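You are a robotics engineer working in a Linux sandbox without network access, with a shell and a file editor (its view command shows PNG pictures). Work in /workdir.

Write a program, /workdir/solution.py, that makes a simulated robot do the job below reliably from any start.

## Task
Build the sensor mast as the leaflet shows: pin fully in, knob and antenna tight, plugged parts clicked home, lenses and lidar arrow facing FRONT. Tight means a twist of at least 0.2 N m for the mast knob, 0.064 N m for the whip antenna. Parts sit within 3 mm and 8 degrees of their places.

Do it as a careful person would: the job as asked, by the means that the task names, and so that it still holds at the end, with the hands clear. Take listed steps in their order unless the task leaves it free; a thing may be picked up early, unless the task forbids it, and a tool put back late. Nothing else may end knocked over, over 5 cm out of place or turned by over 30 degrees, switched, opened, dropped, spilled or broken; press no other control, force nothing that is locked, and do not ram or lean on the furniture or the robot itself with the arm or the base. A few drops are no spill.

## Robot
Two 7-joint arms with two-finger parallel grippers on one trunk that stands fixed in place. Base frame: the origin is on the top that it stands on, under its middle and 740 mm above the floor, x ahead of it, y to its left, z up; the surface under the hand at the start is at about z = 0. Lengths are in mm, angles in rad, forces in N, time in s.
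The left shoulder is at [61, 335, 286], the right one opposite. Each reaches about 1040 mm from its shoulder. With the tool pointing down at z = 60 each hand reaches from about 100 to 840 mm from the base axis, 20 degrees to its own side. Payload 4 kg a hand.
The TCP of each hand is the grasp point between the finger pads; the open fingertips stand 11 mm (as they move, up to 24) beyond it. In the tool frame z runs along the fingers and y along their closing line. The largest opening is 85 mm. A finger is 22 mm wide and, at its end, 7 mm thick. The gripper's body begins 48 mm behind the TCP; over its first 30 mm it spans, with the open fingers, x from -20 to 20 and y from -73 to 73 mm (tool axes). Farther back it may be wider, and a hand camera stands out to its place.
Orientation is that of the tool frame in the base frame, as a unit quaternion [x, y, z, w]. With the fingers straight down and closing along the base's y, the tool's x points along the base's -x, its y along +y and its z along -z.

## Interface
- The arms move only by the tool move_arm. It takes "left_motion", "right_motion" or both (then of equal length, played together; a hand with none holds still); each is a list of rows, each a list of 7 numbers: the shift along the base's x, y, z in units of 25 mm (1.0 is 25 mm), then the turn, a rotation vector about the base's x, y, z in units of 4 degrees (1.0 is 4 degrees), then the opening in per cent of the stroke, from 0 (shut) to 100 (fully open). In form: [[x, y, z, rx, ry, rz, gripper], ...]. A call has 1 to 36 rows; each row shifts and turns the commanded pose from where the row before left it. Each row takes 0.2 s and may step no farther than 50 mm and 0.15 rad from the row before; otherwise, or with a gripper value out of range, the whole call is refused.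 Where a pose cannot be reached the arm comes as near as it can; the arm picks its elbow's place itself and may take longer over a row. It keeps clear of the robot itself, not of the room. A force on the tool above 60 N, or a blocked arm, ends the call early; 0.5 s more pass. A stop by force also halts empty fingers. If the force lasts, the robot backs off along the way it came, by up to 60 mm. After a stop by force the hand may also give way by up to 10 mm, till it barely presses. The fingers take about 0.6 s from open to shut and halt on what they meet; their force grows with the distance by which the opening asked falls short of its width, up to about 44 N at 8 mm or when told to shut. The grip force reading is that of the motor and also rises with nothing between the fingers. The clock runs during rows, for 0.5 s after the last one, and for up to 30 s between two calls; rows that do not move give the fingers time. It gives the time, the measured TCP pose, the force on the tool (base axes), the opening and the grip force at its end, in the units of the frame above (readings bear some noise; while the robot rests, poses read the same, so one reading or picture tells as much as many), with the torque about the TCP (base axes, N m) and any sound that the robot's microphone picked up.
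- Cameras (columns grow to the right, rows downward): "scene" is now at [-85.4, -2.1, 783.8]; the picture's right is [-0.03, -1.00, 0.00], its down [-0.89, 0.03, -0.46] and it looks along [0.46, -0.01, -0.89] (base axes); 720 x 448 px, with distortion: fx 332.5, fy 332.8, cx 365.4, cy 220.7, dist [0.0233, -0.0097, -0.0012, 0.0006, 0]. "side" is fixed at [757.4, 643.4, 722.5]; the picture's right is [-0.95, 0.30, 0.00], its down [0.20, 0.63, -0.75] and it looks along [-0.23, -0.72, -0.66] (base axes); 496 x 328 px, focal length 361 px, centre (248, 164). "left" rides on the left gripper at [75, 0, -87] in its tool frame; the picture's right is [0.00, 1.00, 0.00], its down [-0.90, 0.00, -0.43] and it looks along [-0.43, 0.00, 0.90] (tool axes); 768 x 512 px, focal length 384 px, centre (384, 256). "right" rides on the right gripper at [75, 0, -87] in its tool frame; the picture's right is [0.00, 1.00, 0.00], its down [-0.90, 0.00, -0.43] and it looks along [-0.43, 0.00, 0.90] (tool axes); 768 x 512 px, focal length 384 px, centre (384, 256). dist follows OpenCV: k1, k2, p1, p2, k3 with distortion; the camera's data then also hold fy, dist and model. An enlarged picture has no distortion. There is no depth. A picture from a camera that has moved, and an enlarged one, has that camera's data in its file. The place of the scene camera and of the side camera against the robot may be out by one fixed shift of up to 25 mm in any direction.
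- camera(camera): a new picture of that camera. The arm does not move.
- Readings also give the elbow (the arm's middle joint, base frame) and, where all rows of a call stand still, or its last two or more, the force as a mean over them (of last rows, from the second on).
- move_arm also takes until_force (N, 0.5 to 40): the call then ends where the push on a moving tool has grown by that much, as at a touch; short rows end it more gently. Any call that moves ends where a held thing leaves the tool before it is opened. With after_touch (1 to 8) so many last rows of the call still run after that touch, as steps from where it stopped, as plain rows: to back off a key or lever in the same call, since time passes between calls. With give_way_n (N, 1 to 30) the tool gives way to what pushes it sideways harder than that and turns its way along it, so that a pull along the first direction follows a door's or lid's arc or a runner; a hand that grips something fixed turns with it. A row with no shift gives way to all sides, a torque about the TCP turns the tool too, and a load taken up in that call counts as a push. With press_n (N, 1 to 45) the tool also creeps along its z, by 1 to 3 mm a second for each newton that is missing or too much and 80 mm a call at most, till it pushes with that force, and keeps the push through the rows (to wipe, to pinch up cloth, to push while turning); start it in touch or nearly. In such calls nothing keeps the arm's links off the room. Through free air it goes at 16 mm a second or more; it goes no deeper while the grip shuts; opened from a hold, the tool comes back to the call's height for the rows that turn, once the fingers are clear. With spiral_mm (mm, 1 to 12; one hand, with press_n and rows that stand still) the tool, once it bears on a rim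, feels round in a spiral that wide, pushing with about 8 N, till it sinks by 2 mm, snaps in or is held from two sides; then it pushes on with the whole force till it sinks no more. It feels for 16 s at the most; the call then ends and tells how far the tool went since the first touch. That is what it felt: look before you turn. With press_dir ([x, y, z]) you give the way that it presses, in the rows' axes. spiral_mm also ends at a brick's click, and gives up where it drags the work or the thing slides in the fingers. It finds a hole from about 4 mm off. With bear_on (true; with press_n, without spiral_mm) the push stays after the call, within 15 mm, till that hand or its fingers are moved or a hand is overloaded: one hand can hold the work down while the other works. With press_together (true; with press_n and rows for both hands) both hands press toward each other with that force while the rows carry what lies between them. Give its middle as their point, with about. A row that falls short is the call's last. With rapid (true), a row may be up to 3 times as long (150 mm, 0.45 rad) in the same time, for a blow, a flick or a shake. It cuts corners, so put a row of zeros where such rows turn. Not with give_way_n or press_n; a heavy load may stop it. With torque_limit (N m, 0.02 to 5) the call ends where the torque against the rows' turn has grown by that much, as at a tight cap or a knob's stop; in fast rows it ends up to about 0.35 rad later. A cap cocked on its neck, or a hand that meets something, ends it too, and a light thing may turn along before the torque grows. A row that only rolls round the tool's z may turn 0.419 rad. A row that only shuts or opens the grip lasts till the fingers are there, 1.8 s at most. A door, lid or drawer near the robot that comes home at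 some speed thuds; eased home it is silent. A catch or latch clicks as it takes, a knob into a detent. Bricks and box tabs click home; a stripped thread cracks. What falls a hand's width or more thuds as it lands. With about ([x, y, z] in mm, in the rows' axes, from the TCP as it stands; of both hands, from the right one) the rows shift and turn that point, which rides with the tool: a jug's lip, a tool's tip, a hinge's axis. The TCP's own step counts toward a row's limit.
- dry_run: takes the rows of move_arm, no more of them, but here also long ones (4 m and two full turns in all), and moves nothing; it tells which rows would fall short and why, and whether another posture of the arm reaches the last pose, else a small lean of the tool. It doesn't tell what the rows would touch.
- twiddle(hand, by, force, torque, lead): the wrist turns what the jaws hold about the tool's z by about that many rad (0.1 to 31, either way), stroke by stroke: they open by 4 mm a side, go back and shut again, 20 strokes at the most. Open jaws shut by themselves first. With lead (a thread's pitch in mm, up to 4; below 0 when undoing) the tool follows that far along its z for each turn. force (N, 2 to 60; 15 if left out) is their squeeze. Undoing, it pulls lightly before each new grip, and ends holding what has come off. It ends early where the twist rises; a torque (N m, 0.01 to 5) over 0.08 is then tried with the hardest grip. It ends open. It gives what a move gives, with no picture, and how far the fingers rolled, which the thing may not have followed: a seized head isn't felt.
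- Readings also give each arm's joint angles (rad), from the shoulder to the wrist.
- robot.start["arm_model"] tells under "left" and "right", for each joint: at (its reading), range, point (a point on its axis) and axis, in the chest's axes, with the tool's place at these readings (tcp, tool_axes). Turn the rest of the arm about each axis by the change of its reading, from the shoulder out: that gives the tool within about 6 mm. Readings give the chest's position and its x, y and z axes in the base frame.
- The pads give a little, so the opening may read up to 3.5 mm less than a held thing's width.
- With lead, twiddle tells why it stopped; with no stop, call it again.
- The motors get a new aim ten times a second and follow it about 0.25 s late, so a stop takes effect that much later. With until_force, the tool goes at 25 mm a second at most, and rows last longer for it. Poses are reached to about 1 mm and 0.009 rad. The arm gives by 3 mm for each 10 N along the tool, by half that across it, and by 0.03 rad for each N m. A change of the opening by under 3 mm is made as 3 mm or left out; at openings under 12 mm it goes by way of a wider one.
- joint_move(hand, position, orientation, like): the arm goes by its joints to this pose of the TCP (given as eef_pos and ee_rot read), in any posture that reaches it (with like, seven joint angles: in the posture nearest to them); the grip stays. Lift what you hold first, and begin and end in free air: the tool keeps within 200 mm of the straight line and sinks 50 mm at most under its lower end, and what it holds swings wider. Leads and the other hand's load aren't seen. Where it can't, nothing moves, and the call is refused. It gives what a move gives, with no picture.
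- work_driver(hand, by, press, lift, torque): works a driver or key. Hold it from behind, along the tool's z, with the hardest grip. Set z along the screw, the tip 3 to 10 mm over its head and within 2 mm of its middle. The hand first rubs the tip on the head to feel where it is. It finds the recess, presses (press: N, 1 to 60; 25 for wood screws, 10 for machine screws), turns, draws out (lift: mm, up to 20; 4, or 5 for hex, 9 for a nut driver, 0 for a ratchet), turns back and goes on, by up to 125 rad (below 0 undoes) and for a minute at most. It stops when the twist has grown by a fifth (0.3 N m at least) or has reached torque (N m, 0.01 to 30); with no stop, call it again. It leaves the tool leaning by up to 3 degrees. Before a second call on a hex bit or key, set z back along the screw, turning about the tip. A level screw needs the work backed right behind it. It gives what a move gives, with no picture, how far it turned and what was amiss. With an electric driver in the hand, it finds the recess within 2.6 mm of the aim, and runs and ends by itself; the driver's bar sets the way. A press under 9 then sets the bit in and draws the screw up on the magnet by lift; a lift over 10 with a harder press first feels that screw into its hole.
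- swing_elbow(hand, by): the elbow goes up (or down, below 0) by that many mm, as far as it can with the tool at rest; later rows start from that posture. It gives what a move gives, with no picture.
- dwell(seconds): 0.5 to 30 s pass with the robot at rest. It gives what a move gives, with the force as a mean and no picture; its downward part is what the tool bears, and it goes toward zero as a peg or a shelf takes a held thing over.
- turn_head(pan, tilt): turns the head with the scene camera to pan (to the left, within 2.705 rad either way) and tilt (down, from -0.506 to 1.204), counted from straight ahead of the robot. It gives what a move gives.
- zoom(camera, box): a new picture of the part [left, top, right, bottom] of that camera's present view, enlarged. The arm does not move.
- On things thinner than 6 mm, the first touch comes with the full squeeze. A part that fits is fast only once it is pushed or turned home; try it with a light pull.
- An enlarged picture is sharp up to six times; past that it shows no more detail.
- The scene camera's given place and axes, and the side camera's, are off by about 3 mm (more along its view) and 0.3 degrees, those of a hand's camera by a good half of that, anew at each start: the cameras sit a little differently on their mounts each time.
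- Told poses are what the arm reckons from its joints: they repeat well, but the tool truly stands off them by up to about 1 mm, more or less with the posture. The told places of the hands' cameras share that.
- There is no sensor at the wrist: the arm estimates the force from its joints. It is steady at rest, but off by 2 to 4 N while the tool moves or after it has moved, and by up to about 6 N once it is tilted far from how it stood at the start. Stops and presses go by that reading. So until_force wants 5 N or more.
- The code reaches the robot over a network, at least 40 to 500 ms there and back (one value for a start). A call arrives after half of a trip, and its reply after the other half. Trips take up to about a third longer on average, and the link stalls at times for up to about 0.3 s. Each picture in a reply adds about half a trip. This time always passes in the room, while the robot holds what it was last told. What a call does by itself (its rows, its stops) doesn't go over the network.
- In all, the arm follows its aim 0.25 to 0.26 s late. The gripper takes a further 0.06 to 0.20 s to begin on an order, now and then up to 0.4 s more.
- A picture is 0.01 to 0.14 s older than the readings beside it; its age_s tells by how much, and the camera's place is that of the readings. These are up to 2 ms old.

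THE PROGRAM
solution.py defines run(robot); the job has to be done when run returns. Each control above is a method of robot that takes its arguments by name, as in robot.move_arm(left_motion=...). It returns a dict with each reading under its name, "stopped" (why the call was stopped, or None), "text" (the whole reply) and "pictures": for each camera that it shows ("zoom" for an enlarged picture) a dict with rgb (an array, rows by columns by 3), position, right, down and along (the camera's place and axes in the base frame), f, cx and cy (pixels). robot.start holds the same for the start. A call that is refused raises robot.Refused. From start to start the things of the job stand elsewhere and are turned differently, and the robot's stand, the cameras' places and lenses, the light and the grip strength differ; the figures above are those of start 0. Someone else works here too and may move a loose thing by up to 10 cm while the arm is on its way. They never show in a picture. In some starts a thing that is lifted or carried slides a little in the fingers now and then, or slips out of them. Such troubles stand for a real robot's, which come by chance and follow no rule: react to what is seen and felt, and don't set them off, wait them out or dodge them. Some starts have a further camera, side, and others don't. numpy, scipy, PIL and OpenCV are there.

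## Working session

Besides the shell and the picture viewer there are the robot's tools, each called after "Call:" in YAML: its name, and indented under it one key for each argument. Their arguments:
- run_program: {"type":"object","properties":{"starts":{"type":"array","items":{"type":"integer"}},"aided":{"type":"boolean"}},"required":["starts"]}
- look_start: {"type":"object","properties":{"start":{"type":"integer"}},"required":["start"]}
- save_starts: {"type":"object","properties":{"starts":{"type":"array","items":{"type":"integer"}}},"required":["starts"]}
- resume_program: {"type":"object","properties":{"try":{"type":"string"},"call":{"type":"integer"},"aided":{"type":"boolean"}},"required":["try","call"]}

Start 0 reads:
time: 0.0
left_eef_pos: [451.0, 90.6, 290.9]
left_ee_rot: [0.001, 1.0, 0.0, -0.001]
left_ft_force: [0.0, 0.0, 0.0]
left_ft_torque: [0.0, 0.0, 0.0]
left_grip_width: 85.2
left_finger_force: 0.0
left_joint angles: [0.22, 0.422, -0.499, 1.429, 0.202, 1.342, 2.416]
left_elbow: [227.1, 299.0, 671.1]
right_eef_pos: [450.6, -304.1, 268.0]
right_ee_rot: [0.0, 1.0, 0.0, 0.0]
right_ft_force: [0.0, 0.0, 0.0]
right_ft_torque: [0.0, 0.0, 0.0]
right_grip_width: 85.2
right_finger_force: 0.0
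right_joint angles: [-0.81, 0.726, -1.552, 1.686, 0.731, 1.471, 2.318]
right_elbow: [241.1, -537.0, 605.0]
chest position: [-0.1, 0.1, 285.6]
chest axes: [[1.0, 0.0, 0.0], [0.0, 1.0, 0.0], [0.0, 0.0, 1.0]]
head pan, tilt: [-0.03, 1.098]
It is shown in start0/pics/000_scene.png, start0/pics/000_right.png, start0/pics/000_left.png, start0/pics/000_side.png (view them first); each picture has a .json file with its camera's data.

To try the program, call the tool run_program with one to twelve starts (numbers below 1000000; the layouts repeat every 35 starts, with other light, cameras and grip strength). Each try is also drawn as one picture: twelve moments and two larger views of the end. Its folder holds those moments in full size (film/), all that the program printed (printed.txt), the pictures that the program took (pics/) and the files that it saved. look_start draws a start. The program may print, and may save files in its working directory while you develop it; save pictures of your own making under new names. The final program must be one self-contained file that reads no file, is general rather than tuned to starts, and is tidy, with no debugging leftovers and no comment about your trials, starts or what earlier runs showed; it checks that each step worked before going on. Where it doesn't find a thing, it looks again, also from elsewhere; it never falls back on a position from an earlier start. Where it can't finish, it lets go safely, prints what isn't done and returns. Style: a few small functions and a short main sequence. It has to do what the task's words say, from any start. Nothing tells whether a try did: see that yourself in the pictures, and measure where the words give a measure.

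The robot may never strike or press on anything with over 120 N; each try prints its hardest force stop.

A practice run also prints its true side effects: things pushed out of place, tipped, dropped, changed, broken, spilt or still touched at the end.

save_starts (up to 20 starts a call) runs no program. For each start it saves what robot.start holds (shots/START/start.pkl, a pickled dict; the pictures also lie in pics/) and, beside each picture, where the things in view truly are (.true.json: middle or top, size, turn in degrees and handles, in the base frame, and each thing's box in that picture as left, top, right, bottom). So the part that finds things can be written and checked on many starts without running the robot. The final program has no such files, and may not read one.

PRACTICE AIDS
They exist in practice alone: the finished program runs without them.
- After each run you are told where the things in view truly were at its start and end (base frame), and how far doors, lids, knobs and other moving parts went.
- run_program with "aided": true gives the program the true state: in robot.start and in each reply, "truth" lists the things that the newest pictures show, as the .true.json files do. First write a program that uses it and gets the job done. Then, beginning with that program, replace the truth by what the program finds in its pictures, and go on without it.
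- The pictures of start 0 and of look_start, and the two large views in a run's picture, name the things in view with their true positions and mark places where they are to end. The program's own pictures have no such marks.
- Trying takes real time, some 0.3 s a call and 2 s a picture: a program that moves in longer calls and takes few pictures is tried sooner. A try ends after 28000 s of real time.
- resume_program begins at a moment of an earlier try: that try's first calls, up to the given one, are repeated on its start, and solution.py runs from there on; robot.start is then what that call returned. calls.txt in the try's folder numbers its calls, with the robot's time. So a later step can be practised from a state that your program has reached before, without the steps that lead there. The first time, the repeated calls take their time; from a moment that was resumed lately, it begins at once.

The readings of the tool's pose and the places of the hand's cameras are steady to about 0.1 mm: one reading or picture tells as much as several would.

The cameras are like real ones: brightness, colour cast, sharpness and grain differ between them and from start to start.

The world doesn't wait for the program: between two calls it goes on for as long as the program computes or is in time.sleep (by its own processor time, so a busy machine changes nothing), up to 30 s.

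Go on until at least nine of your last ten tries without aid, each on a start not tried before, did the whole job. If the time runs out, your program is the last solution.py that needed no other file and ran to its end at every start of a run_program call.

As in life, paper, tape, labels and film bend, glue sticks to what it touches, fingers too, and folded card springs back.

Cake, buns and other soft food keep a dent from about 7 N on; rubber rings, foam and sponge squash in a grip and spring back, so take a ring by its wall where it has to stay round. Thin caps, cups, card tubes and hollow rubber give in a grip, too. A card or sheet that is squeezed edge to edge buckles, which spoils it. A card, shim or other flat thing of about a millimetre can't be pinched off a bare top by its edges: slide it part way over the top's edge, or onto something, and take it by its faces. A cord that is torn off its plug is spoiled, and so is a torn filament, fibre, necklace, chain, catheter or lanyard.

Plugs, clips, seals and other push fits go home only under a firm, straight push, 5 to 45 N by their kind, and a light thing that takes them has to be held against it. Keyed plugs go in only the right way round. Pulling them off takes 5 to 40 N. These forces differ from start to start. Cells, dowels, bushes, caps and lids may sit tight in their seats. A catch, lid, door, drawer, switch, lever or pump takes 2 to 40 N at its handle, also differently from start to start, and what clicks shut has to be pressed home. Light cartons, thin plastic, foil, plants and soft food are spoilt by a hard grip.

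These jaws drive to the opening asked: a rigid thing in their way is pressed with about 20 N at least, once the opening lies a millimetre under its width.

```bash
cd /workdir; ls -laR . | head -50; cat start0/pics/*.json; nproc; free -g; python3 -c "import cv2,scipy,numpy;print(cv2.__version__,scipy.__version__,numpy.__version__)"
```

```text
.:
total 16
drwxr-xr-x  4 agent agent 4096 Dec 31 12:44 .
drwxr-xr-x 22 root  root  4096 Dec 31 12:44 ..
drwxr-xr-x  2 agent agent 4096 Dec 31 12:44 pics
drwxr-xr-x  3 agent agent 4096 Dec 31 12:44 start0

./pics:
total 8
drwxr-xr-x 2 agent agent 4096 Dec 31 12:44 .
drwxr-xr-x 4 agent agent 4096 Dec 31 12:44 ..

./start0:
total 12
drwxr-xr-x 3 agent agent 4096 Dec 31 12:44 .
drwxr-xr-x 4 agent agent 4096 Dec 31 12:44 ..
drwxr-xr-x 2 agent agent 4096 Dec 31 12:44 pics

./start0/pics:
total 1656
drwxr-xr-x 2 agent agent   4096 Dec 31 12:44 .
drwxr-xr-x 3 agent agent   4096 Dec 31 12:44 ..
-rw-r--r-- 1 agent agent    192 Jan  1  1970 000_left.json
-rw-r--r-- 1 agent agent 428093 Jan  1  1970 000_left.png
-rw-r--r-- 1 agent agent    191 Jan  1  1970 000_right.json
-rw-r--r-- 1 agent agent 470998 Jan  1  1970 000_right.png
-rw-r--r-- 1 agent agent    273 Jan  1  1970 000_scene.json
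-rw-r--r-- 1 agent agent 482731 Jan  1  1970 000_scene.png
-rw-r--r-- 1 agent agent    192 Jan  1  1970 000_side.json
-rw-r--r-- 1 agent agent 283342 Jan  1  1970 000_side.png
{"position": [377.0, 90.9, 377.8], "right": [0.0016, 1.0, 0.0007], "down": [0.9035, -0.0017, 0.4285], "along": [0.4285, -0.0001, -0.9035], "f": 383.9, "cx": 384.0, "cy": 256.0, "age_s": 0.115}{"position": [376.2, -304.0, 355.3], "right": [0.0017, 1.0, -0.0001], "down": [0.9028, -0.0014, 0.43], "along": [0.43, -0.0008, -0.9028], "f": 383.9, "cx": 384.0, "cy": 256.0, "age_s": 0.125}{"position": [-85.4, -2.1, 783.8], "right": [-0.029, -0.9996, 0.0], "down": [-0.8899, 0.0258, -0.4554], "along": [0.4552, -0.0132, -0.8903], "f": 332.5, "cx": 365.4, "cy": 220.7, "fy": 332.8, "dist": [0.0233, -0.0097, -0.0012, 0.0006, 0], "model": "radial", "age_s": 0.111}{"position": [757.4, 643.4, 722.5], "right": [-0.9542, 0.2991, 0.0], "down": [0.1963, 0.6262, -0.7545], "along": [-0.2257, -0.72, -0.6563], "f": 361.3, "cx": 248.0, "cy": 164.0, "age_s": 0.11}2
               total        used        free      shared  buff/cache   available
Mem:               3           0           3           0           0           3
Swap:              0           0           0
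4.12.0 1.16.1 2.3.5
```

View /workdir/start0/pics/000_scene.png

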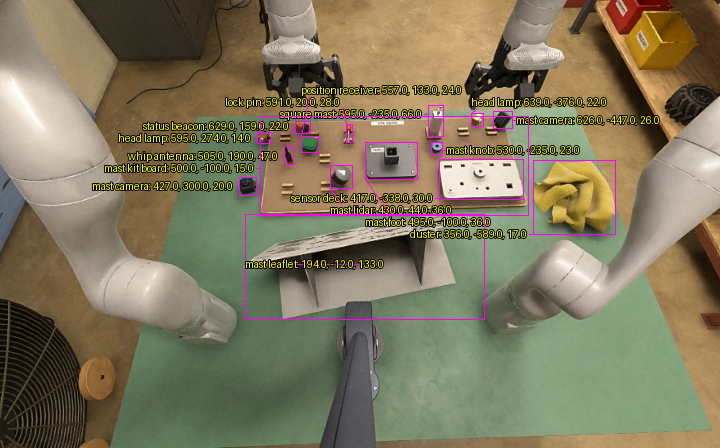

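View /workdir/start0/pics/000_right.png

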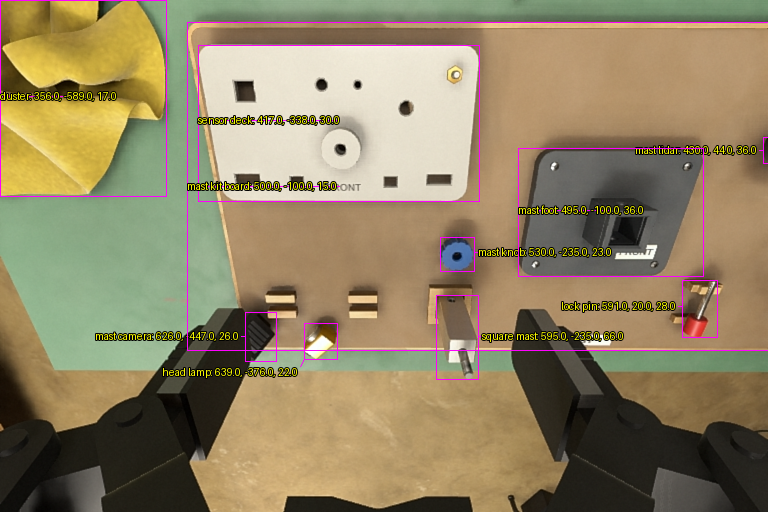

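View /workdir/start0/pics/000_left.png

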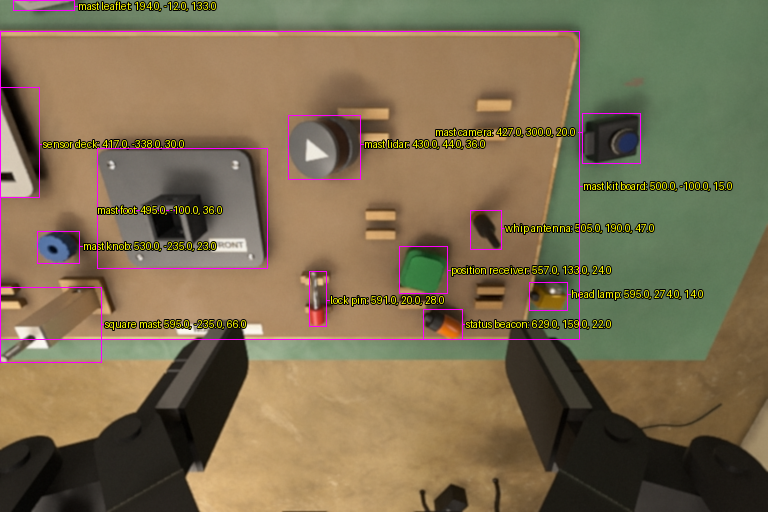

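View /workdir/start0/pics/000_side.png

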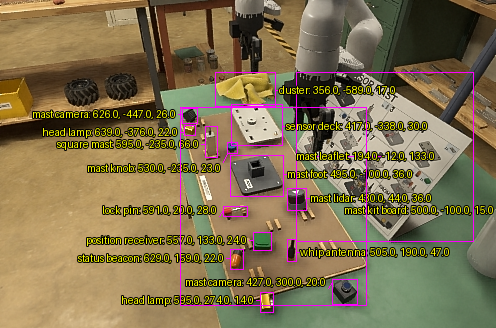

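Call:
save_starts:
  starts: [0,1,2,3,4,5,6,7,8,9,10,11,12,13,14,15,16,17,18,19]

```text
shots/0: start.pkl, pics/000_scene.true.json, pics/000_right.true.json, pics/000_left.true.json, pics/000_side.true.json
shots/1: start.pkl, pics/000_scene.true.json, pics/000_right.true.json, pics/000_left.true.json, pics/000_side.true.json
shots/2: start.pkl, pics/000_scene.true.json, pics/000_right.true.json, pics/000_left.true.json, pics/000_side.true.json
shots/3: start.pkl, pics/000_scene.true.json, pics/000_right.true.json, pics/000_left.true.json, pics/000_side.true.json
shots/4: start.pkl, pics/000_scene.true.json, pics/000_right.true.json, pics/000_left.true.json, pics/000_side.true.json
shots/5: start.pkl, pics/000_scene.true.json, pics/000_right.true.json, pics/000_left.true.json, pics/000_side.true.json
shots/6: start.pkl, pics/000_scene.true.json, pics/000_right.true.json, pics/000_left.true.json, pics/000_side.true.json
shots/7: start.pkl, pics/000_scene.true.json, pics/000_right.true.json, pics/000_left.true.json, pics/000_side.true.json
shots/8: start.pkl, pics/000_scene.true.json, pics/000_right.true.json, pics/000_left.true.json, pics/000_side.true.json
shots/9: start.pkl, pics/000_scene.true.json, pics/000_right.true.json, pics/000_left.true.json, pics/000_side.true.json
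shots/10: start.pkl, pics/000_scene.true.json, pics/000_right.true.json, pics/000_left.true.json, pics/000_side.true.json
shots/11: start.pkl, pics/000_scene.true.json, pics/000_right.true.json, pics/000_left.true.json, pics/000_side.true.json
shots/12: start.pkl, pics/000_scene.true.json, pics/000_right.true.json, pics/000_left.true.json, pics/000_side.true.json
shots/13: start.pkl, pics/000_scene.true.json, pics/000_right.true.json, pics/000_left.true.json, pics/000_side.true.json
shots/14: start.pkl, pics/000_scene.true.json, pics/000_right.true.json, pics/000_left.true.json, pics/000_side.true.json
shots/15: start.pkl, pics/000_scene.true.json, pics/000_right.true.json, pics/000_left.true.json, pics/000_side.true.json
shots/16: start.pkl, pics/000_scene.true.json, pics/000_right.true.json, pics/000_left.true.json, pics/000_side.true.json
shots/17: start.pkl, pics/000_scene.true.json, pics/000_right.true.json, pics/000_left.true.json, pics/000_side.true.json
shots/18: start.pkl, pics/000_scene.true.json, pics/000_right.true.json, pics/000_left.true.json, pics/000_side.true.json
shots/19: start.pkl, pics/000_scene.true.json, pics/000_right.true.json, pics/000_left.true.json, pics/000_side.true.json
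```

```bash
cd /workdir; ls -R shots | head -40; cat shots/0/pics/*scene*.true.json
```

```text
shots:
0
1
10
11
12
13
14
15
16
17
18
19
2
3
4
5
6
7
8
9

shots/0:
pics
start.pkl

shots/0/pics:
000_left.json
000_left.png
000_left.true.json
000_right.json
000_right.png
000_right.true.json
000_scene.json
000_scene.png
000_scene.true.json
000_side.json
000_side.png
000_side.true.json

{"time_s": 0.0, "things": [{"name": "square mast", "centre": [595.0, -235.0, 66.0], "size": [25.0, 25.0, 110.0], "yaw": 90.0, "tilt": 0, "foot_top_z": [11.0, 121.0], "box": [428, 105, 443, 136]}, {"name": "lock pin", "centre": [591.0, 20.0, 28.0], "size": [17.0, 17.0, 63.0], "yaw": 90.0, "tilt": 90, "foot_top_z": [19.0, 36.0], "box": [346, 124, 352, 142]}, {"name": "sensor deck", "centre": [417.0, -338.0, 30.0], "size": [212.0, 120.0, 30.0], "yaw": 90.0, "tilt": 0, "foot_top_z": [15.0, 45.0], "box": [439, 159, 523, 199]}, {"name": "mast lidar", "centre": [430.0, 44.0, 36.0], "size": [48.0, 48.0, 50.0], "yaw": 172.0, "tilt": 25, "foot_top_z": [2.0, 71.0], "box": [330, 165, 352, 188]}, {"name": "mast knob", "centre": [530.0, -235.0, 23.0], "size": [29.0, 29.0, 24.0], "yaw": 90.0, "tilt": 0, "foot_top_z": [11.0, 35.0], "box": [431, 142, 442, 154]}, {"name": "whip antenna", "centre": [505.0, 190.0, 47.0], "size": [17.0, 17.0, 72.0], "yaw": 90.0, "tilt": 0, "foot_top_z": [11.0, 83.0], "box": [284, 146, 293, 164]}, {"name": "mast camera", "centre": [626.0, -447.0, 26.0], "size": [36.0, 39.0, 42.0], "yaw": 37.0, "tilt": 33, "foot_top_z": [-2.0, 55.0], "box": [493, 111, 512, 128]}, {"name": "mast camera", "centre": [427.0, 300.0, 20.0], "size": [36.0, 39.0, 42.0], "yaw": 12.0, "tilt": 90, "foot_top_z": [0.0, 39.0], "box": [239, 177, 256, 195]}, {"name": "head lamp", "centre": [639.0, -376.0, 22.0], "size":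 [22.0, 25.0, 36.0], "yaw": -129.0, "tilt": 90, "foot_top_z": [11.0, 33.0], "box": [471, 113, 483, 126]}, {"name": "head lamp", "centre": [595.0, 274.0, 14.0], "size": [22.0, 25.0, 36.0], "yaw": 79.0, "tilt": 100, "foot_top_z": [0.0, 28.0], "box": [257, 132, 271, 143]}, {"name": "position receiver", "centre": [557.0, 133.0, 24.0], "size": [42.0, 42.0, 26.0], "yaw": 74.0, "tilt": 5, "foot_top_z": [10.0, 39.0], "box": [301, 136, 318, 152]}, {"name": "status beacon", "centre": [629.0, 159.0, 22.0], "size": [23.0, 23.0, 48.0], "yaw": 144.0, "tilt": 91, "foot_top_z": [7.0, 37.0], "box": [295, 121, 310, 133]}, {"name": "mast foot", "centre": [495.0, -100.0, 36.0], "size": [140.0, 120.0, 50.0], "yaw": 90.0, "tilt": 0, "foot_top_z": [11.0, 61.0], "box": [365, 142, 417, 179]}, {"name": "mast kit board", "centre": [500.0, -100.0, 15.0], "size": [720.0, 320.0, 29.0], "yaw": 90.0, "tilt": 0, "foot_top_z": [0.0, 29.0], "box": [260, 116, 528, 215]}, {"name": "mast leaflet", "centre": [194.0, -12.0, 133.0], "size": [420.0, 193.0, 265.0], "yaw": 100.0, "tilt": 0, "foot_top_z": [0.0, 265.0], "box": [245, 214, 484, 319]}, {"name": "duster", "centre": [356.0, -589.0, 17.0], "corners": [[282.0, -505.0, 17.0], [254.0, -632.0, 3.0], [479.0, -676.0, 5.0], [412.0, -496.0, 11.0]], "top_z": 57.0, "own_corners": [[328.0, -622.0, 1.0], [293.0, -499.0, 4.0], [322.0, -499.0, 1.0], [461.0, -633.0, 2.0]], "lies_open": 0.33, "box": [533, 160, 615, 234]}]}
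```

Call:
save_starts:
  starts: [20,21,22,23,24,25,26,27,28,29,30,31,32,33,34]

```text
shots/20: start.pkl, pics/000_scene.true.json, pics/000_right.true.json, pics/000_left.true.json, pics/000_side.true.json
shots/21: start.pkl, pics/000_scene.true.json, pics/000_right.true.json, pics/000_left.true.json, pics/000_side.true.json
shots/22: start.pkl, pics/000_scene.true.json, pics/000_right.true.json, pics/000_left.true.json, pics/000_side.true.json
shots/23: start.pkl, pics/000_scene.true.json, pics/000_right.true.json, pics/000_left.true.json, pics/000_side.true.json
shots/24: start.pkl, pics/000_scene.true.json, pics/000_right.true.json, pics/000_left.true.json, pics/000_side.true.json
shots/25: start.pkl, pics/000_scene.true.json, pics/000_right.true.json, pics/000_left.true.json, pics/000_side.true.json
shots/26: start.pkl, pics/000_scene.true.json, pics/000_right.true.json, pics/000_left.true.json, pics/000_side.true.json
shots/27: start.pkl, pics/000_scene.true.json, pics/000_right.true.json, pics/000_left.true.json, pics/000_side.true.json
shots/28: start.pkl, pics/000_scene.true.json, pics/000_right.true.json, pics/000_left.true.json, pics/000_side.true.json
shots/29: start.pkl, pics/000_scene.true.json, pics/000_right.true.json, pics/000_left.true.json, pics/000_side.true.json
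shots/30: start.pkl, pics/000_scene.true.json, pics/000_right.true.json, pics/000_left.true.json, pics/000_side.true.json
shots/31: start.pkl, pics/000_scene.true.json, pics/000_right.true.json, pics/000_left.true.json, pics/000_side.true.json
shots/32: start.pkl, pics/000_scene.true.json, pics/000_right.true.json, pics/000_left.true.json, pics/000_side.true.json
shots/33: start.pkl, pics/000_scene.true.json, pics/000_right.true.json, pics/000_left.true.json, pics/000_side.true.json
shots/34: start.pkl, pics/000_scene.true.json, pics/000_right.true.json, pics/000_left.true.json, pics/000_side.true.json
```

```bash
cd /workdir; cat > summ.py <<'E'
import json,glob,pickle,collections
T=collections.defaultdict(list)
for s in range(35):
    seen={}
    for f in glob.glob(f'shots/{s}/pics/*.true.json'):
        for t in json.load(open(f))['things']:
            seen[(t['name'],tuple(t['centre']))]=t
    for k,t in sorted(seen.items()):
        T[t['name']].append((s,t))
import sys
for n,l in T.items():
    print('==',n,len(l),set(tuple(t.get('size',[])) for s,t in l))
    if n in sys.argv[1:]:
        print('; '.join(f"{s}:{[int(v) for v in t['centre']]} y{t.get('yaw'):.0f} t{t.get('tilt')}" for s,t in l))
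E
python3 summ.py 'square mast' 'mast foot' 'mast kit board' 'mast leaflet' 'lock pin' 'sensor deck'
python3 -c "
import pickle
d=pickle.load(open('shots/0/start.pkl','rb'))
for k,v in d.items():
    if k!='pictures': print(k,repr(v))
for k,v in d['pictures'].items(): print(k,{a:(b if a!='rgb' else b.shape) for a,b in v.items()})
"
```

```text
== duster 14 {()}
== head lamp 70 {(22.0, 25.0, 36.0)}
== lock pin 35 {(17.0, 17.0, 63.0)}
0:[591, 20, 28] y90 t90; 1:[691, -80, 28] y90 t90; 2:[474, 149, 28] y135 t90; 3:[690, -80, 28] y90 t90; 4:[640, -30, 28] y90 t90; 5:[474, 149, 28] y135 t90; 6:[380, 291, 28] y180 t90; 7:[641, -30, 28] y90 t90; 8:[380, 291, 28] y-180 t90; 9:[474, 149, 28] y135 t90; 10:[380, 290, 28] y-180 t90; 11:[691, -80, 28] y90 t90; 12:[641, -30, 28] y90 t90; 13:[691, -80, 28] y90 t90; 14:[403, 149, 28] y135 t90; 15:[380, 291, 28] y180 t90; 16:[380, 291, 28] y180 t90; 17:[691, -80, 28] y90 t90; 18:[380, 291, 28] y-180 t90; 19:[474, 149, 28] y135 t90; 20:[641, -30, 28] y90 t90; 21:[690, -80, 28] y90 t90; 22:[474, 149, 28] y135 t90; 23:[474, 219, 28] y135 t90; 24:[591, 120, 28] y90 t90; 25:[691, -80, 28] y90 t90; 26:[474, 149, 28] y135 t90; 27:[380, 291, 28] y180 t90; 28:[474, 149, 28] y135 t90; 29:[474, 149, 28] y135 t90; 30:[380, 291, 28] y180 t90; 31:[474, 149, 28] y135 t90; 32:[474, 149, 28] y135 t90; 33:[403, 149, 28] y135 t90; 34:[380, 291, 28] y-180 t90
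== mast camera 70 {(36.0, 39.0, 42.0)}
== mast foot 35 {(140.0, 120.0, 50.0)}
0:[495, -100, 36] y90 t0; 1:[595, -200, 36] y90 t0; 2:[491, -4, 36] y135 t0; 3:[595, -200, 36] y90 t0; 4:[545, -150, 36] y90 t0; 5:[491, -4, 36] y135 t0; 6:[500, 195, 36] y180 t0; 7:[545, -150, 36] y90 t0; 8:[500, 195, 36] y-180 t0; 9:[491, -4, 36] y135 t0; 10:[500, 195, 36] y-180 t0; 11:[595, -200, 36] y90 t0; 12:[545, -150, 36] y90 t0; 13:[595, -200, 36] y90 t0; 14:[421, -4, 36] y135 t0; 15:[500, 195, 36] y-180 t0; 16:[500, 195, 36] y180 t0; 17:[595, -200, 36] y90 t0; 18:[500, 195, 36] y-180 t0; 19:[491, -4, 36] y135 t0; 20:[545, -150, 36] y90 t0; 21:[595, -200, 36] y90 t0; 22:[491, -4, 36] y135 t0; 23:[491, 67, 36] y135 t0; 24:[495, 0, 36] y90 t0; 25:[595, -200, 36] y90 t0; 26:[491, -4, 36] y135 t0; 27:[500, 195, 36] y180 t0; 28:[491, -4, 36] y135 t0; 29:[491, -4, 36] y135 t0; 30:[500, 195, 36] y180 t0; 31:[491, -4, 36] y135 t0; 32:[491, -4, 36] y135 t0; 33:[421, -4, 36] y135 t0; 34:[500, 195, 36] y-180 t0
== mast kit board 35 {(720.0, 320.0, 29.0)}
0:[500, -100, 15] y90 t0; 1:[600, -200, 15] y90 t0; 2:[495, 0, 15] y135 t0; 3:[600, -200, 15] y90 t0; 4:[550, -150, 15] y90 t0; 5:[495, 0, 15] y135 t0; 6:[500, 200, 15] y180 t0; 7:[550, -150, 15] y90 t0; 8:[500, 200, 15] y-180 t0; 9:[495, 0, 15] y135 t0; 10:[500, 200, 15] y-180 t0; 11:[600, -200, 15] y90 t0; 12:[550, -150, 15] y90 t0; 13:[600, -200, 15] y90 t0; 14:[424, 0, 15] y135 t0; 15:[500, 200, 15] y-180 t0; 16:[500, 200, 15] y180 t0; 17:[600, -200, 15] y90 t0; 18:[500, 200, 15] y-180 t0; 19:[495, 0, 15] y135 t0; 20:[550, -150, 15] y90 t0; 21:[600, -200, 15] y90 t0; 22:[495, 0, 15] y135 t0; 23:[495, 71, 15] y135 t0; 24:[500, 0, 15] y90 t0; 25:[600, -200, 15] y90 t0; 26:[495, 0, 15] y135 t0; 27:[500, 200, 15] y180 t0; 28:[495, 0, 15] y135 t0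; 29:[495, 0, 15] y135 t0; 30:[500, 200, 15] y180 t0; 31:[495, 0, 15] y135 t0; 32:[495, 0, 15] y135 t0; 33:[424, 0, 15] y135 t0; 34:[500, 200, 15] y-180 t0
== mast knob 35 {(29.0, 29.0, 24.0)}
== mast leaflet 35 {(420.0, 193.0, 265.0)}
0:[194, -12, 133] y100 t0; 1:[289, -239, 133] y92 t0; 2:[244, -175, 133] y132 t0; 3:[297, -236, 133] y91 t0; 4:[268, -245, 133] y91 t0; 5:[321, -246, 133] y133 t0; 6:[421, -89, 133] y-178 t0; 7:[254, -252, 133] y97 t0; 8:[427, -92, 133] y177 t0; 9:[274, -221, 133] y147 t0; 10:[558, -112, 133] y180 t0; 11:[287, -214, 133] y88 t0; 12:[268, -213, 133] y90 t0; 13:[288, -244, 133] y91 t0; 14:[271, -247, 133] y137 t0; 15:[482, -87, 133] y178 t0; 16:[563, -102, 133] y175 t0; 17:[291, -260, 133] y84 t0; 18:[531, -101, 133] y173 t0; 19:[315, -262, 133] y135 t0; 20:[260, -253, 133] y94 t0; 21:[291, -212, 133] y83 t0; 22:[288, -222, 133] y142 t0; 23:[281, -150, 133] y133 t0; 24:[183, 25, 133] y97 t0; 25:[293, -246, 133] y100 t0; 26:[269, -224, 133] y137 t0; 27:[448, -114, 133] y-169 t0; 28:[238, -165, 133] y138 t0; 29:[262, -215, 133] y145 t0; 30:[419, -105, 133] y-172 t0; 31:[254, -196, 133] y127 t0; 32:[312, -241, 133] y139 t0; 33:[211, -194, 133] y135 t0; 34:[392, -100, 133] y-171 t0
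== mast lidar 35 {(48.0, 48.0, 50.0)}
== position receiver 35 {(42.0, 42.0, 26.0)}
== sensor deck 35 {(212.0, 120.0, 30.0)}
0:[417, -338, 30] y90 t0; 1:[517, -438, 30] y90 t0; 2:[605, -227, 30] y135 t0; 3:[517, -438, 30] y90 t0; 4:[467, -388, 30] y90 t0; 5:[605, -227, 30] y135 t0; 6:[738, 117, 30] y-180 t0; 7:[467, -388, 30] y90 t0; 8:[738, 117, 30] y-180 t0; 9:[605, -215, 30] y135 t0; 10:[784, 156, 29] y-80 t5; 11:[517, -438, 30] y90 t0; 12:[467, -388, 30] y90 t0; 13:[517, -438, 30] y90 t0; 14:[534, -227, 30] y135 t0; 15:[738, 117, 30] y-180 t0; 16:[738, 117, 30] y-180 t0; 17:[517, -438, 30] y90 t0; 18:[738, 117, 30] y-180 t0; 19:[605, -227, 30] y135 t0; 20:[467, -388, 30] y90 t0; 21:[517, -438, 30] y90 t0; 22:[605, -227, 30] y135 t0; 23:[605, -156, 30] y135 t0; 24:[417, -238, 30] y90 t0; 25:[517, -438, 30] y90 t0; 26:[605, -227, 30] y135 t0; 27:[738, 117, 30] y180 t0; 28:[605, -227, 30] y135 t0; 29:[605, -227, 30] y135 t0; 30:[738, 117, 30] y-180 t0; 31:[605, -227, 30] y135 t0; 32:[605, -227, 30] y135 t0; 33:[574, -199, 28] y-137 t3; 34:[738, 117, 30] y-180 t0
== square mast 35 {(25.0, 25.0, 110.0)}
0:[595, -235, 66] y90 t0; 1:[695, -335, 66] y90 t0; 2:[658, -28, 66] y135 t0; 3:[695, -335, 66] y90 t0; 4:[645, -285, 66] y90 t0; 5:[658, -28, 66] y135 t0; 6:[635, 295, 66] y180 t0; 7:[645, -285, 66] y90 t0; 8:[635, 295, 66] y-180 t0; 9:[658, -28, 66] y135 t0; 10:[635, 295, 66] y-180 t0; 11:[695, -335, 66] y90 t0; 12:[645, -285, 66] y90 t0; 13:[695, -335, 66] y90 t0; 14:[587, -28, 66] y135 t0; 15:[635, 295, 66] y-180 t0; 16:[635, 295, 66] y-180 t0; 17:[695, -335, 66] y90 t0; 18:[635, 295, 66] y-180 t0; 19:[658, -28, 66] y135 t0; 20:[645, -285, 66] y90 t0; 21:[695, -335, 66] y90 t0; 22:[658, -28, 66] y135 t0; 23:[658, 42, 66] y135 t0; 24:[595, -135, 66] y90 t0; 25:[695, -335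, 66] y90 t0; 26:[658, -28, 66] y135 t0; 27:[635, 295, 66] y-180 t0; 28:[658, -28, 66] y135 t0; 29:[658, -28, 66] y135 t0; 30:[635, 295, 66] y-180 t0; 31:[658, -28, 66] y135 t0; 32:[658, -28, 66] y135 t0; 33:[587, -28, 66] y135 t0; 34:[635, 295, 66] y-180 t0
== status beacon 35 {(23.0, 23.0, 48.0)}
== whip antenna 35 {(17.0, 17.0, 72.0)}
stopped None
text 'time: 0.0\nleft_eef_pos: [451.0, 90.6, 290.9]\nleft_ee_rot: [0.001, 1.0, 0.0, -0.001]\nleft_ft_force: [0.0, 0.0, 0.0]\nleft_ft_torque: [0.0, 0.0, 0.0]\nleft_grip_width: 85.2\nleft_finger_force: 0.0\nleft_joint angles: [0.22, 0.422, -0.499, 1.429, 0.202, 1.342, 2.416]\nleft_elbow: [227.1, 299.0, 671.1]\nright_eef_pos: [450.6, -304.1, 268.0]\nright_ee_rot: [0.0, 1.0, 0.0, 0.0]\nright_ft_force: [0.0, 0.0, 0.0]\nright_ft_torque: [0.0, 0.0, 0.0]\nright_grip_width: 85.2\nright_finger_force: 0.0\nright_joint angles: [-0.81, 0.726, -1.552, 1.686, 0.731, 1.471, 2.318]\nright_elbow: [241.1, -537.0, 605.0]\nchest position: [-0.1, 0.1, 285.6]\nchest axes: [[1.0, 0.0, 0.0], [0.0, 1.0, 0.0], [0.0, 0.0, 1.0]]\nhead pan, tilt: [-0.03, 1.098]'
time 0.0
left_eef_pos [451.0, 90.6, 290.9]
left_ee_rot [0.001, 1.0, 0.0, -0.001]
left_ft_force [0.0, 0.0, 0.0]
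left_ft_torque [0.0, 0.0, 0.0]
left_grip_width 85.2
left_finger_force 0.0
left_joint angles [0.22, 0.422, -0.499, 1.429, 0.202, 1.342, 2.416]
left_elbow [227.1, 299.0, 671.1]
right_eef_pos [450.6, -304.1, 268.0]
right_ee_rot [0.0, 1.0, 0.0, 0.0]
right_ft_force [0.0, 0.0, 0.0]
right_ft_torque [0.0, 0.0, 0.0]
right_grip_width 85.2
right_finger_force 0.0
right_joint angles [-0.81, 0.726, -1.552, 1.686, 0.731, 1.471, 2.318]
right_elbow [241.1, -537.0, 605.0]
chest position [-0.1, 0.1, 285.6]
chest axes [[1.0, 0.0, 0.0], [0.0, 1.0, 0.0], [0.0, 0.0, 1.0]]
head pan, tilt [-0.03, 1.098]
arm_model {'left': {'at': [0.21904, 0.42202, -0.49829, 1.42995, 0.20211, 1.34198, 2.41606], 'range': [[-3.05433, 3.05433], [-2.19911, 2.19911], [-3.05433, 3.05433], [0.03491, 2.53073], [-3.05433, 3.05433], [-2.04204, 2.04204], [-3.05433, 3.05433]], 'point': [[60.0, 330.0, -128.3], [61.2, 335.2, 0.0], [146.7, 322.7, 192.0], [226.8, 299.2, 385.1], [374.6, 159.5, 338.8], [451.6, 90.8, 314.7], [451.2, 90.8, 147.2]], 'axis': [[0.0, 0.0, -1.0], [0.2173, 0.9761, 0.0], [0.3998, -0.089, 0.9123], [0.6165, 0.7626, -0.1958], [0.7277, -0.6468, -0.2281], [0.6643, 0.7475, -0.0003], [-0.0012, 0.0007, -1.0]], 'slides': [False, False, False, False, False, False, False], 'tcp': [451.1, 90.9, 5.2], 'tool_axes': [[-1.0, 0.0009, 0.0012], [0.0009, 1.0, 0.0007], [-0.0012, 0.0007, -1.0]]}, 'right': {'at': [-0.81053, 0.72676, -1.5509, 1.68651, 0.73147, 1.47079, 2.31832], 'range': [[-3.05433, 3.05433], [-2.19911, 2.19911], [-3.05433, 3.05433], [0.03491, 2.53073], [-3.05433, 3.05433], [-2.04204, 2.04204], [-3.05433, 3.05433]], 'point': [[60.0, -330.0, -128.3], [56.1, -333.7, 0.0], [147.8, -439.4, 157.3], [240.9, -537.2, 318.7], [378.9, -381.6, 302.2], [450.5, -304.3, 291.7], [450.4, -304.1, 124.3]], 'axis': [[0.0, 0.0, 1.0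], [0.7247, 0.6891, 0.0], [-0.4579, 0.4815, -0.7473], [-0.5005, 0.5552, 0.6643], [-0.677, -0.7292, 0.0994], [-0.7329, 0.6804, -0.0005], [-0.0007, 0.0, 1.0]], 'slides': [False, False, False, False, False, False, False], 'tcp': [450.5, -304.2, -17.8], 'tool_axes': [[-1.0, 0.0007, -0.0007], [0.0007, 1.0, 0.0], [0.0007, 0.0, -1.0]]}}
scene {'position': array([-85.4,  -2.1, 783.8]), 'right': array([-0.029 , -0.9996,  0.    ]), 'down': array([-0.8899,  0.0258, -0.4554]), 'along': array([ 0.4552, -0.0132, -0.8903]), 'f': 332.5, 'cx': 365.4, 'cy': 220.7, 'fy': 332.8, 'dist': array([ 0.0233, -0.0097, -0.0012,  0.0006,  0.    ]), 'model': 'radial', 'age_s': 0.111, 'rgb': (448, 720, 3)}
right {'position': array([ 376.2, -304. ,  355.3]), 'right': array([ 1.7e-03,  1.0e+00, -1.0e-04]), 'down': array([ 0.9028, -0.0014,  0.43  ]), 'along': array([ 4.300e-01, -8.000e-04, -9.028e-01]), 'f': 383.9, 'cx': 384.0, 'cy': 256.0, 'age_s': 0.125, 'rgb': (512, 768, 3)}
left {'position': array([377. ,  90.9, 377.8]), 'right': array([1.6e-03, 1.0e+00, 7.0e-04]), 'down': array([ 0.9035, -0.0017,  0.4285]), 'along': array([ 4.285e-01, -1.000e-04, -9.035e-01]), 'f': 383.9, 'cx': 384.0, 'cy': 256.0, 'age_s': 0.115, 'rgb': (512, 768, 3)}
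side {'position': array([757.4, 643.4, 722.5]), 'right': array([-0.9542,  0.2991,  0.    ]), 'down': array([ 0.1963,  0.6262, -0.7545]), 'along': array([-0.2257, -0.72  , -0.6563]), 'f': 361.3, 'cx': 248.0, 'cy': 164.0, 'age_s': 0.11, 'rgb': (328, 496, 3)}
```

```bash
cd /workdir; python3 summ.py 'head lamp' 'mast camera' 'mast lidar' 'position receiver' 'status beacon' 'whip antenna' 'mast knob' | grep -v '^== \(lock\|square\|sensor\|mast foot\|mast kit\|mast leaf\|duster\)'
mkdir -p v; cat > mont.py <<'E'
import pickle,cv2,numpy as np,sys
def mont(ims,cols):
    h=max(i.shape[0] for i in ims);w=max(i.shape[1] for i in ims)
    rows=(len(ims)+cols-1)//cols
    M=np.zeros((rows*h,cols*w,3),np.uint8)
    for k,i in enumerate(ims): M[k//cols*h:k//cols*h+i.shape[0],k%cols*w:k%cols*w+i.shape[1]]=i
    return M
if __name__=='__main__':
    ims=[]
    for s in sys.argv[3:]:
        d=pickle.load(open(f'shots/{s}/start.pkl','rb'))
        im=d['pictures'][sys.argv[1]]['rgb'][:,:,::-1].copy()
        cv2.putText(im,s,(5,25),0,1,(0,255,255),2); ims.append(im)
    cv2.imwrite('v/m.png',mont(ims,int(sys.argv[2])))
E
python3 mont.py scene 2 1 2 6 10 23 33
```

```text
== head lamp 70 {(22.0, 25.0, 36.0)}
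0:[595, 274, 14] y79 t100; 0:[639, -376, 22] y-129 t90; 1:[646, -524, 22] y113 t90; 1:[646, -20, 22] y134 t90; 2:[381, 259, 22] y-173 t90; 2:[821, -227, 11] y-23 t90; 3:[681, -607, 11] y-78 t90; 3:[734, 53, 22] y49 t90; 4:[562, -367, 22] y70 t90; 4:[700, 202, 22] y-65 t90; 5:[435, 219, 22] y-33 t90; 5:[849, -215, 11] y-13 t90; 6:[173, 56, 22] y-21 t90; 6:[747, 328, 22] y84 t90; 7:[569, 195, 22] y15 t90; 7:[666, -523, 15] y-103 t51; 8:[334, 376, 15] y76 t58; 8:[860, 389, 18] y75 t180; 9:[410, 135, 22] y-42 t90; 9:[781, -63, 22] y21 t90; 10:[229, 253, 22] y75 t90; 10:[785, 316, 22] y-103 t90; 11:[558, 169, 19] y80 t122; 11:[639, -542, 22] y56 t90; 12:[536, 86, 22] y175 t90; 12:[635, -540, 11] y80 t90; 13:[602, 26, 22] y60 t90; 13:[732, -549, 22] y120 t90; 14:[347, 121, 22] y-123 t90; 14:[671, -241, 22] y44 t90; 15:[212, 318, 22] y177 t90; 15:[735, 223, 22] y-148 t90; 16:[206, 144, 22] y140 t90; 16:[808, 260, 22] y68 t90; 17:[560, 144, 22] y-42 t90; 17:[759, -438, 22] y-37 t90; 18:[303, 385, 13] y107 t90; 18:[788, 324, 22] y-23 t90; 19:[473, 217, 22] y85 t90; 19:[711, -136, 22] y36 t90; 20:[641, -495, 22] y159 t90; 20:[683, 50, 22] y-165 t90; 21:[490, 40, 22] y144 t90; 21:[608, -516, 22] y88 t90; 22:[251, 224, 22] y156 t90; 22:[702, -117, 22] y-144 t90; 23:[479, 309, 22] y51 t90; 23:[686, -69, 22] y20 t90; 24:[315, 294, 18] y-176 t180; 24:[547, -275, 22] y-138 t90; 25:[568, 200, 11] y-153 t90; 25:[619, -522, 22] y-97 t90; 26:[377, 200, 22] y-40 t90; 26:[798, -231, 11] y2 t90; 27:[255, 332, 22] y-22 t90; 27:[792, 367, 20] y110 t133; 28:[371, 98, 22] y6 t90; 28:[697, -195, 22] y-138 t90; 29:[198, 196, 22] y131 t90; 29:[838, -198, 11] y76 t90; 30:[197, 388, 13] y93 t90; 30:[748, 359, 22] y78 t90; 31:[307, 346, 11] y-48 t90; 31:[848, -185, 13] y-48 t90; 32:[278, 281, 22] y122 t90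; 32:[697, -127, 22] y-56 t90; 33:[301, 278, 22] y117 t90; 33:[671, -67, 22] y-122 t90; 34:[149, 180, 22] y140 t90; 34:[867, 234, 20] y0 t111
== mast camera 70 {(36.0, 39.0, 42.0)}
0:[427, 300, 20] y12 t90; 0:[626, -447, 26] y37 t33; 1:[638, -599, 21] y-11 t0; 1:[744, 187, 21] y-79 t0; 2:[405, 112, 32] y150 t0; 2:[776, -68, 32] y-75 t0; 3:[451, 123, 32] y6 t0; 3:[745, -521, 32] y-62 t0; 4:[575, -499, 32] y-85 t0; 4:[654, 123, 32] y67 t0; 5:[321, 249, 32] y84 t0; 5:[738, -163, 32] y14 t0; 6:[273, 199, 32] y177 t0; 6:[779, 265, 32] y-170 t0; 7:[642, 253, 18] y-161 t90; 7:[662, -425, 32] y162 t0; 8:[107, 153, 21] y135 t0; 8:[754, 354, 32] y65 t0; 9:[298, 357, 21] y-78 t0; 9:[857, -193, 21] y123 t0; 10:[297, 330, 32] y32 t0; 10:[895, 339, 15] y70 t33; 11:[718, -591, 21] y-25 t0; 11:[745, -10, 32] y-49 t0; 12:[621, 247, 21] y-147 t0; 12:[694, -431, 32] y10 t0; 13:[642, -427, 32] y101 t0; 13:[745, 60, 32] y52 t0; 14:[105, 114, 32] y-98 t0; 14:[756, -116, 32] y35 t0; 15:[161, 323, 32] y83 t0; 15:[770, 251, 31] y146 t90; 16:[147, 257, 32] y144 t0; 16:[897, 277, 21] y16 t0; 17:[659, -502, 32] y0 t0; 17:[734, 119, 32] y-99 t0; 18:[168, 212, 32] y6 t0; 18:[876, 282, 21] y-78 t0; 19:[359, 315, 32] y-104 t0; 19:[805, -232, 21] y124 t0; 20:[448, 236, 21] y-110 t0; 20:[585, -402, 32] y90 t0; 21:[593, 159, 32] y88 t0; 21:[704, -555, 32] y154 t0; 22:[191, 129, 33] y-134 t6; 22:[808, -248, 21] y28 t0; 23:[195, 154, 32] y-108 t0; 23:[806, -169, 21] y48 t0; 24:[524, -382, 21] y155 t0; 24:[634, 253, 26] y144 t33; 25:[635, -441, 32] y-62 t0; 25:[658, -1, 34] y-73 t73; 26:[324, 333, 32] y-99 t0; 26:[753, -196, 32] y-8 t0; 27:[103, 82, 20] y121 t90; 27:[800, 255, 32] y110 t0; 28:[166, 174, 32] y-26 t0; 28:[881, -151, 21] y171 t0; 29:[374, 332, 32] y112 t0; 29:[737, -134, 32] y-115 t0; 30:[58, 233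, 21] y-65 t180; 30:[768, 305, 32] y90 t0; 31:[347, 232, 32] y7 t0; 31:[736, -118, 32] y-133 t0; 32:[355, 309, 33] y26 t7; 32:[785, -187, 32] y151 t0; 33:[112, 139, 32] y-19 t0; 33:[769, -243, 18] y55 t90; 34:[142, 118, 32] y-106 t0; 34:[729, 239, 32] y-22 t0
== mast knob 35 {(29.0, 29.0, 24.0)}
0:[530, -235, 23] y90 t0; 1:[630, -335, 23] y90 t0; 2:[612, -74, 23] y135 t0; 3:[630, -335, 23] y90 t0; 4:[580, -285, 23] y90 t0; 5:[590, -77, 23] y-84 t0; 6:[650, 246, 23] y-15 t0; 7:[580, -285, 23] y90 t0; 8:[635, 230, 23] y-180 t0; 9:[602, -59, 23] y-158 t0; 10:[644, 244, 23] y-167 t0; 11:[640, -323, 23] y-103 t0; 12:[592, -294, 23] y-72 t0; 13:[644, -350, 23] y-139 t0; 14:[531, -84, 23] y86 t0; 15:[621, 223, 23] y-137 t0; 16:[635, 230, 23] y-180 t0; 17:[630, -335, 23] y90 t0; 18:[631, 244, 23] y-52 t0; 19:[631, -67, 23] y-81 t0; 20:[580, -285, 23] y90 t0; 21:[649, -337, 23] y-13 t0; 22:[636, -78, 23] y13 t0; 23:[638, -6, 23] y-127 t0; 24:[530, -135, 23] y90 t0; 25:[613, -351, 23] y-31 t0; 26:[627, -70, 23] y-60 t0; 27:[635, 230, 23] y180 t0; 28:[612, -74, 23] y135 t0; 29:[612, -74, 23] y135 t0; 30:[635, 230, 23] y-180 t0; 31:[610, -97, 23] y138 t0; 32:[599, -87, 23] y-156 t0; 33:[541, -74, 23] y135 t0; 34:[635, 230, 23] y-180 t0
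== mast lidar 35 {(48.0, 48.0, 50.0)}
0:[430, 44, 36] y172 t25; 1:[515, -25, 38] y90 t0; 2:[324, 27, 36] y172 t23; 3:[529, -60, 36] y46 t23; 4:[465, 25, 38] y90 t0; 5:[284, 63, 38] y65 t10; 6:[367, 131, 36] y155 t22; 7:[465, 25, 38] y90 t0; 8:[325, 115, 38] y-180 t0; 9:[317, 56, 38] y135 t0; 10:[366, 129, 35] y103 t20; 11:[515, -25, 38] y90 t0; 12:[465, 25, 38] y90 t0; 13:[527, -44, 38] y175 t0; 14:[280, 46, 35] y-106 t20; 15:[325, 115, 38] y-180 t0; 16:[325, 115, 38] y180 t0; 17:[512, -69, 36] y56 t25; 18:[325, 115, 38] y-180 t0; 19:[354, 51, 35] y-88 t20; 20:[465, 25, 38] y90 t0; 21:[543, -30, 35] y-98 t21; 22:[336, 38, 37] y119 t5; 23:[311, 134, 38] y135 t0; 24:[391, 198, 36] y-116 t24; 25:[515, -25, 38] y90 t0; 26:[316, 85, 38] y47 t9; 27:[325, 115, 38] y180 t0; 28:[311, 64, 38] y135 t0; 29:[311, 64, 38] y135 t0; 30:[325, 115, 38] y180 t0; 31:[311, 64, 38] y135 t0; 32:[311, 64, 38] y135 t0; 33:[240, 64, 38] y135 t0; 34:[325, 115, 38] y-180 t0
== position receiver 35 {(42.0, 42.0, 26.0)}
0:[557, 133, 24] y74 t5; 1:[621, 136, 24] y173 t0; 2:[282, 111, 24] y124 t0; 3:[610, 200, 13] y-110 t0; 4:[517, 227, 14] y149 t17; 5:[131, 168, 14] y-21 t9; 6:[294, 261, 24] y-21 t5; 7:[499, 161, 24] y14 t0; 8:[201, 77, 24] y-5 t7; 9:[173, 156, 24] y-94 t0; 10:[114, 152, 13] y100 t0; 11:[463, 183, 14] y-154 t12; 12:[482, 223, 14] y-140 t10; 13:[728, 155, 24] y-149 t0; 14:[156, 194, 24] y10 t0; 15:[153, 148, 24] y124 t0; 16:[186, 75, 24] y-3 t6; 17:[659, 175, 14] y27 t9; 18:[102, 170, 13] y-19 t0; 19:[128, 165, 14] y-99 t9; 20:[583, 203, 24] y36 t0; 21:[699, 203, 13] y170 t0; 22:[296, 116, 24] y160 t0; 23:[254, 365, 14] y-164 t9; 24:[437, 383, 14] y-54 t7; 25:[758, 12, 24] y-156 t0; 26:[196, 74, 24] y153 t0; 27:[114, 201, 13] y92 t0; 28:[284, 363, 13] y98 t0; 29:[238, 95, 24] y-46 t0;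 30:[267, 219, 24] y78 t0; 31:[485, 258, 14] y-78 t9; 32:[445, 190, 24] y120 t0; 33:[238, 370, 13] y138 t0; 34:[273, 177, 24] y-180 t0
== status beacon 35 {(23.0, 23.0, 48.0)}
0:[629, 159, 22] y144 t91; 1:[459, 126, 22] y55 t91; 2:[146, 144, 22] y135 t92; 3:[508, 58, 22] y-95 t91; 4:[457, 150, 37] y18 t0; 5:[352, 200, 22] y-126 t91; 6:[107, 154, 11] y-175 t91; 7:[719, 183, 18] y-35 t57; 8:[168, 193, 22] y141 t91; 9:[350, 166, 22] y-136 t91; 10:[151, 265, 22] y123 t92; 11:[506, 61, 22] y-8 t91; 12:[591, 118, 22] y-160 t91; 13:[538, 153, 22] y-17 t91; 14:[318, 256, 22] y-70 t91; 15:[247, 85, 22] y-43 t91; 16:[142, 172, 22] y-66 t91; 17:[704, -42, 22] y90 t91; 18:[200, -43, 11] y-68 t91; 19:[418, 197, 22] y115 t91; 20:[603, 107, 22] y-127 t91; 21:[560, 67, 22] y-163 t91; 22:[338, 227, 22] y91 t91; 23:[301, 410, 16] y169 t70; 24:[550, 253, 22] y176 t91; 25:[511, 189, 11] y108 t91; 26:[190, 186, 22] y-44 t91; 27:[335, 358, 22] y-149 t90; 28:[385, 176, 22] y-96 t91; 29:[508, 212, 22] y108 t90; 30:[179, 160, 22] y-66 t91; 31:[269, 23, 22] y-61 t91; 32:[354, 115, 22] y-41 t91; 33:[142, 94, 22] y-158 t91; 34:[211, 254, 22] y-165 t91
== whip antenna 35 {(17.0, 17.0, 72.0)}
0:[505, 190, 47] y90 t0; 1:[605, 90, 47] y90 t0; 2:[293, 209, 47] y135 t0; 3:[605, 90, 47] y90 t0; 4:[555, 140, 47] y90 t0; 5:[293, 209, 47] y135 t0; 6:[210, 205, 47] y-180 t0; 7:[555, 140, 47] y90 t0; 8:[210, 205, 47] y-180 t0; 9:[293, 209, 47] y135 t0; 10:[210, 205, 47] y-180 t0; 11:[605, 90, 47] y90 t0; 12:[555, 140, 47] y90 t0; 13:[605, 90, 47] y90 t0; 14:[223, 209, 47] y135 t0; 15:[210, 205, 47] y-180 t0; 16:[210, 205, 47] y-180 t0; 17:[605, 90, 47] y90 t0; 18:[210, 205, 47] y-180 t0; 19:[293, 209, 47] y135 t0; 20:[555, 140, 47] y90 t0; 21:[605, 90, 47] y90 t0; 22:[294, 209, 47] y135 t0; 23:[294, 279, 47] y135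 t0; 24:[505, 290, 47] y90 t0; 25:[605, 90, 47] y90 t0; 26:[293, 209, 47] y135 t0; 27:[210, 205, 47] y180 t0; 28:[293, 209, 47] y135 t0; 29:[293, 209, 47] y135 t0; 30:[210, 205, 47] y-180 t0; 31:[293, 209, 47] y135 t0; 32:[293, 209, 47] y135 t0; 33:[223, 209, 47] y135 t0; 34:[210, 205, 47] y-180 t0
```

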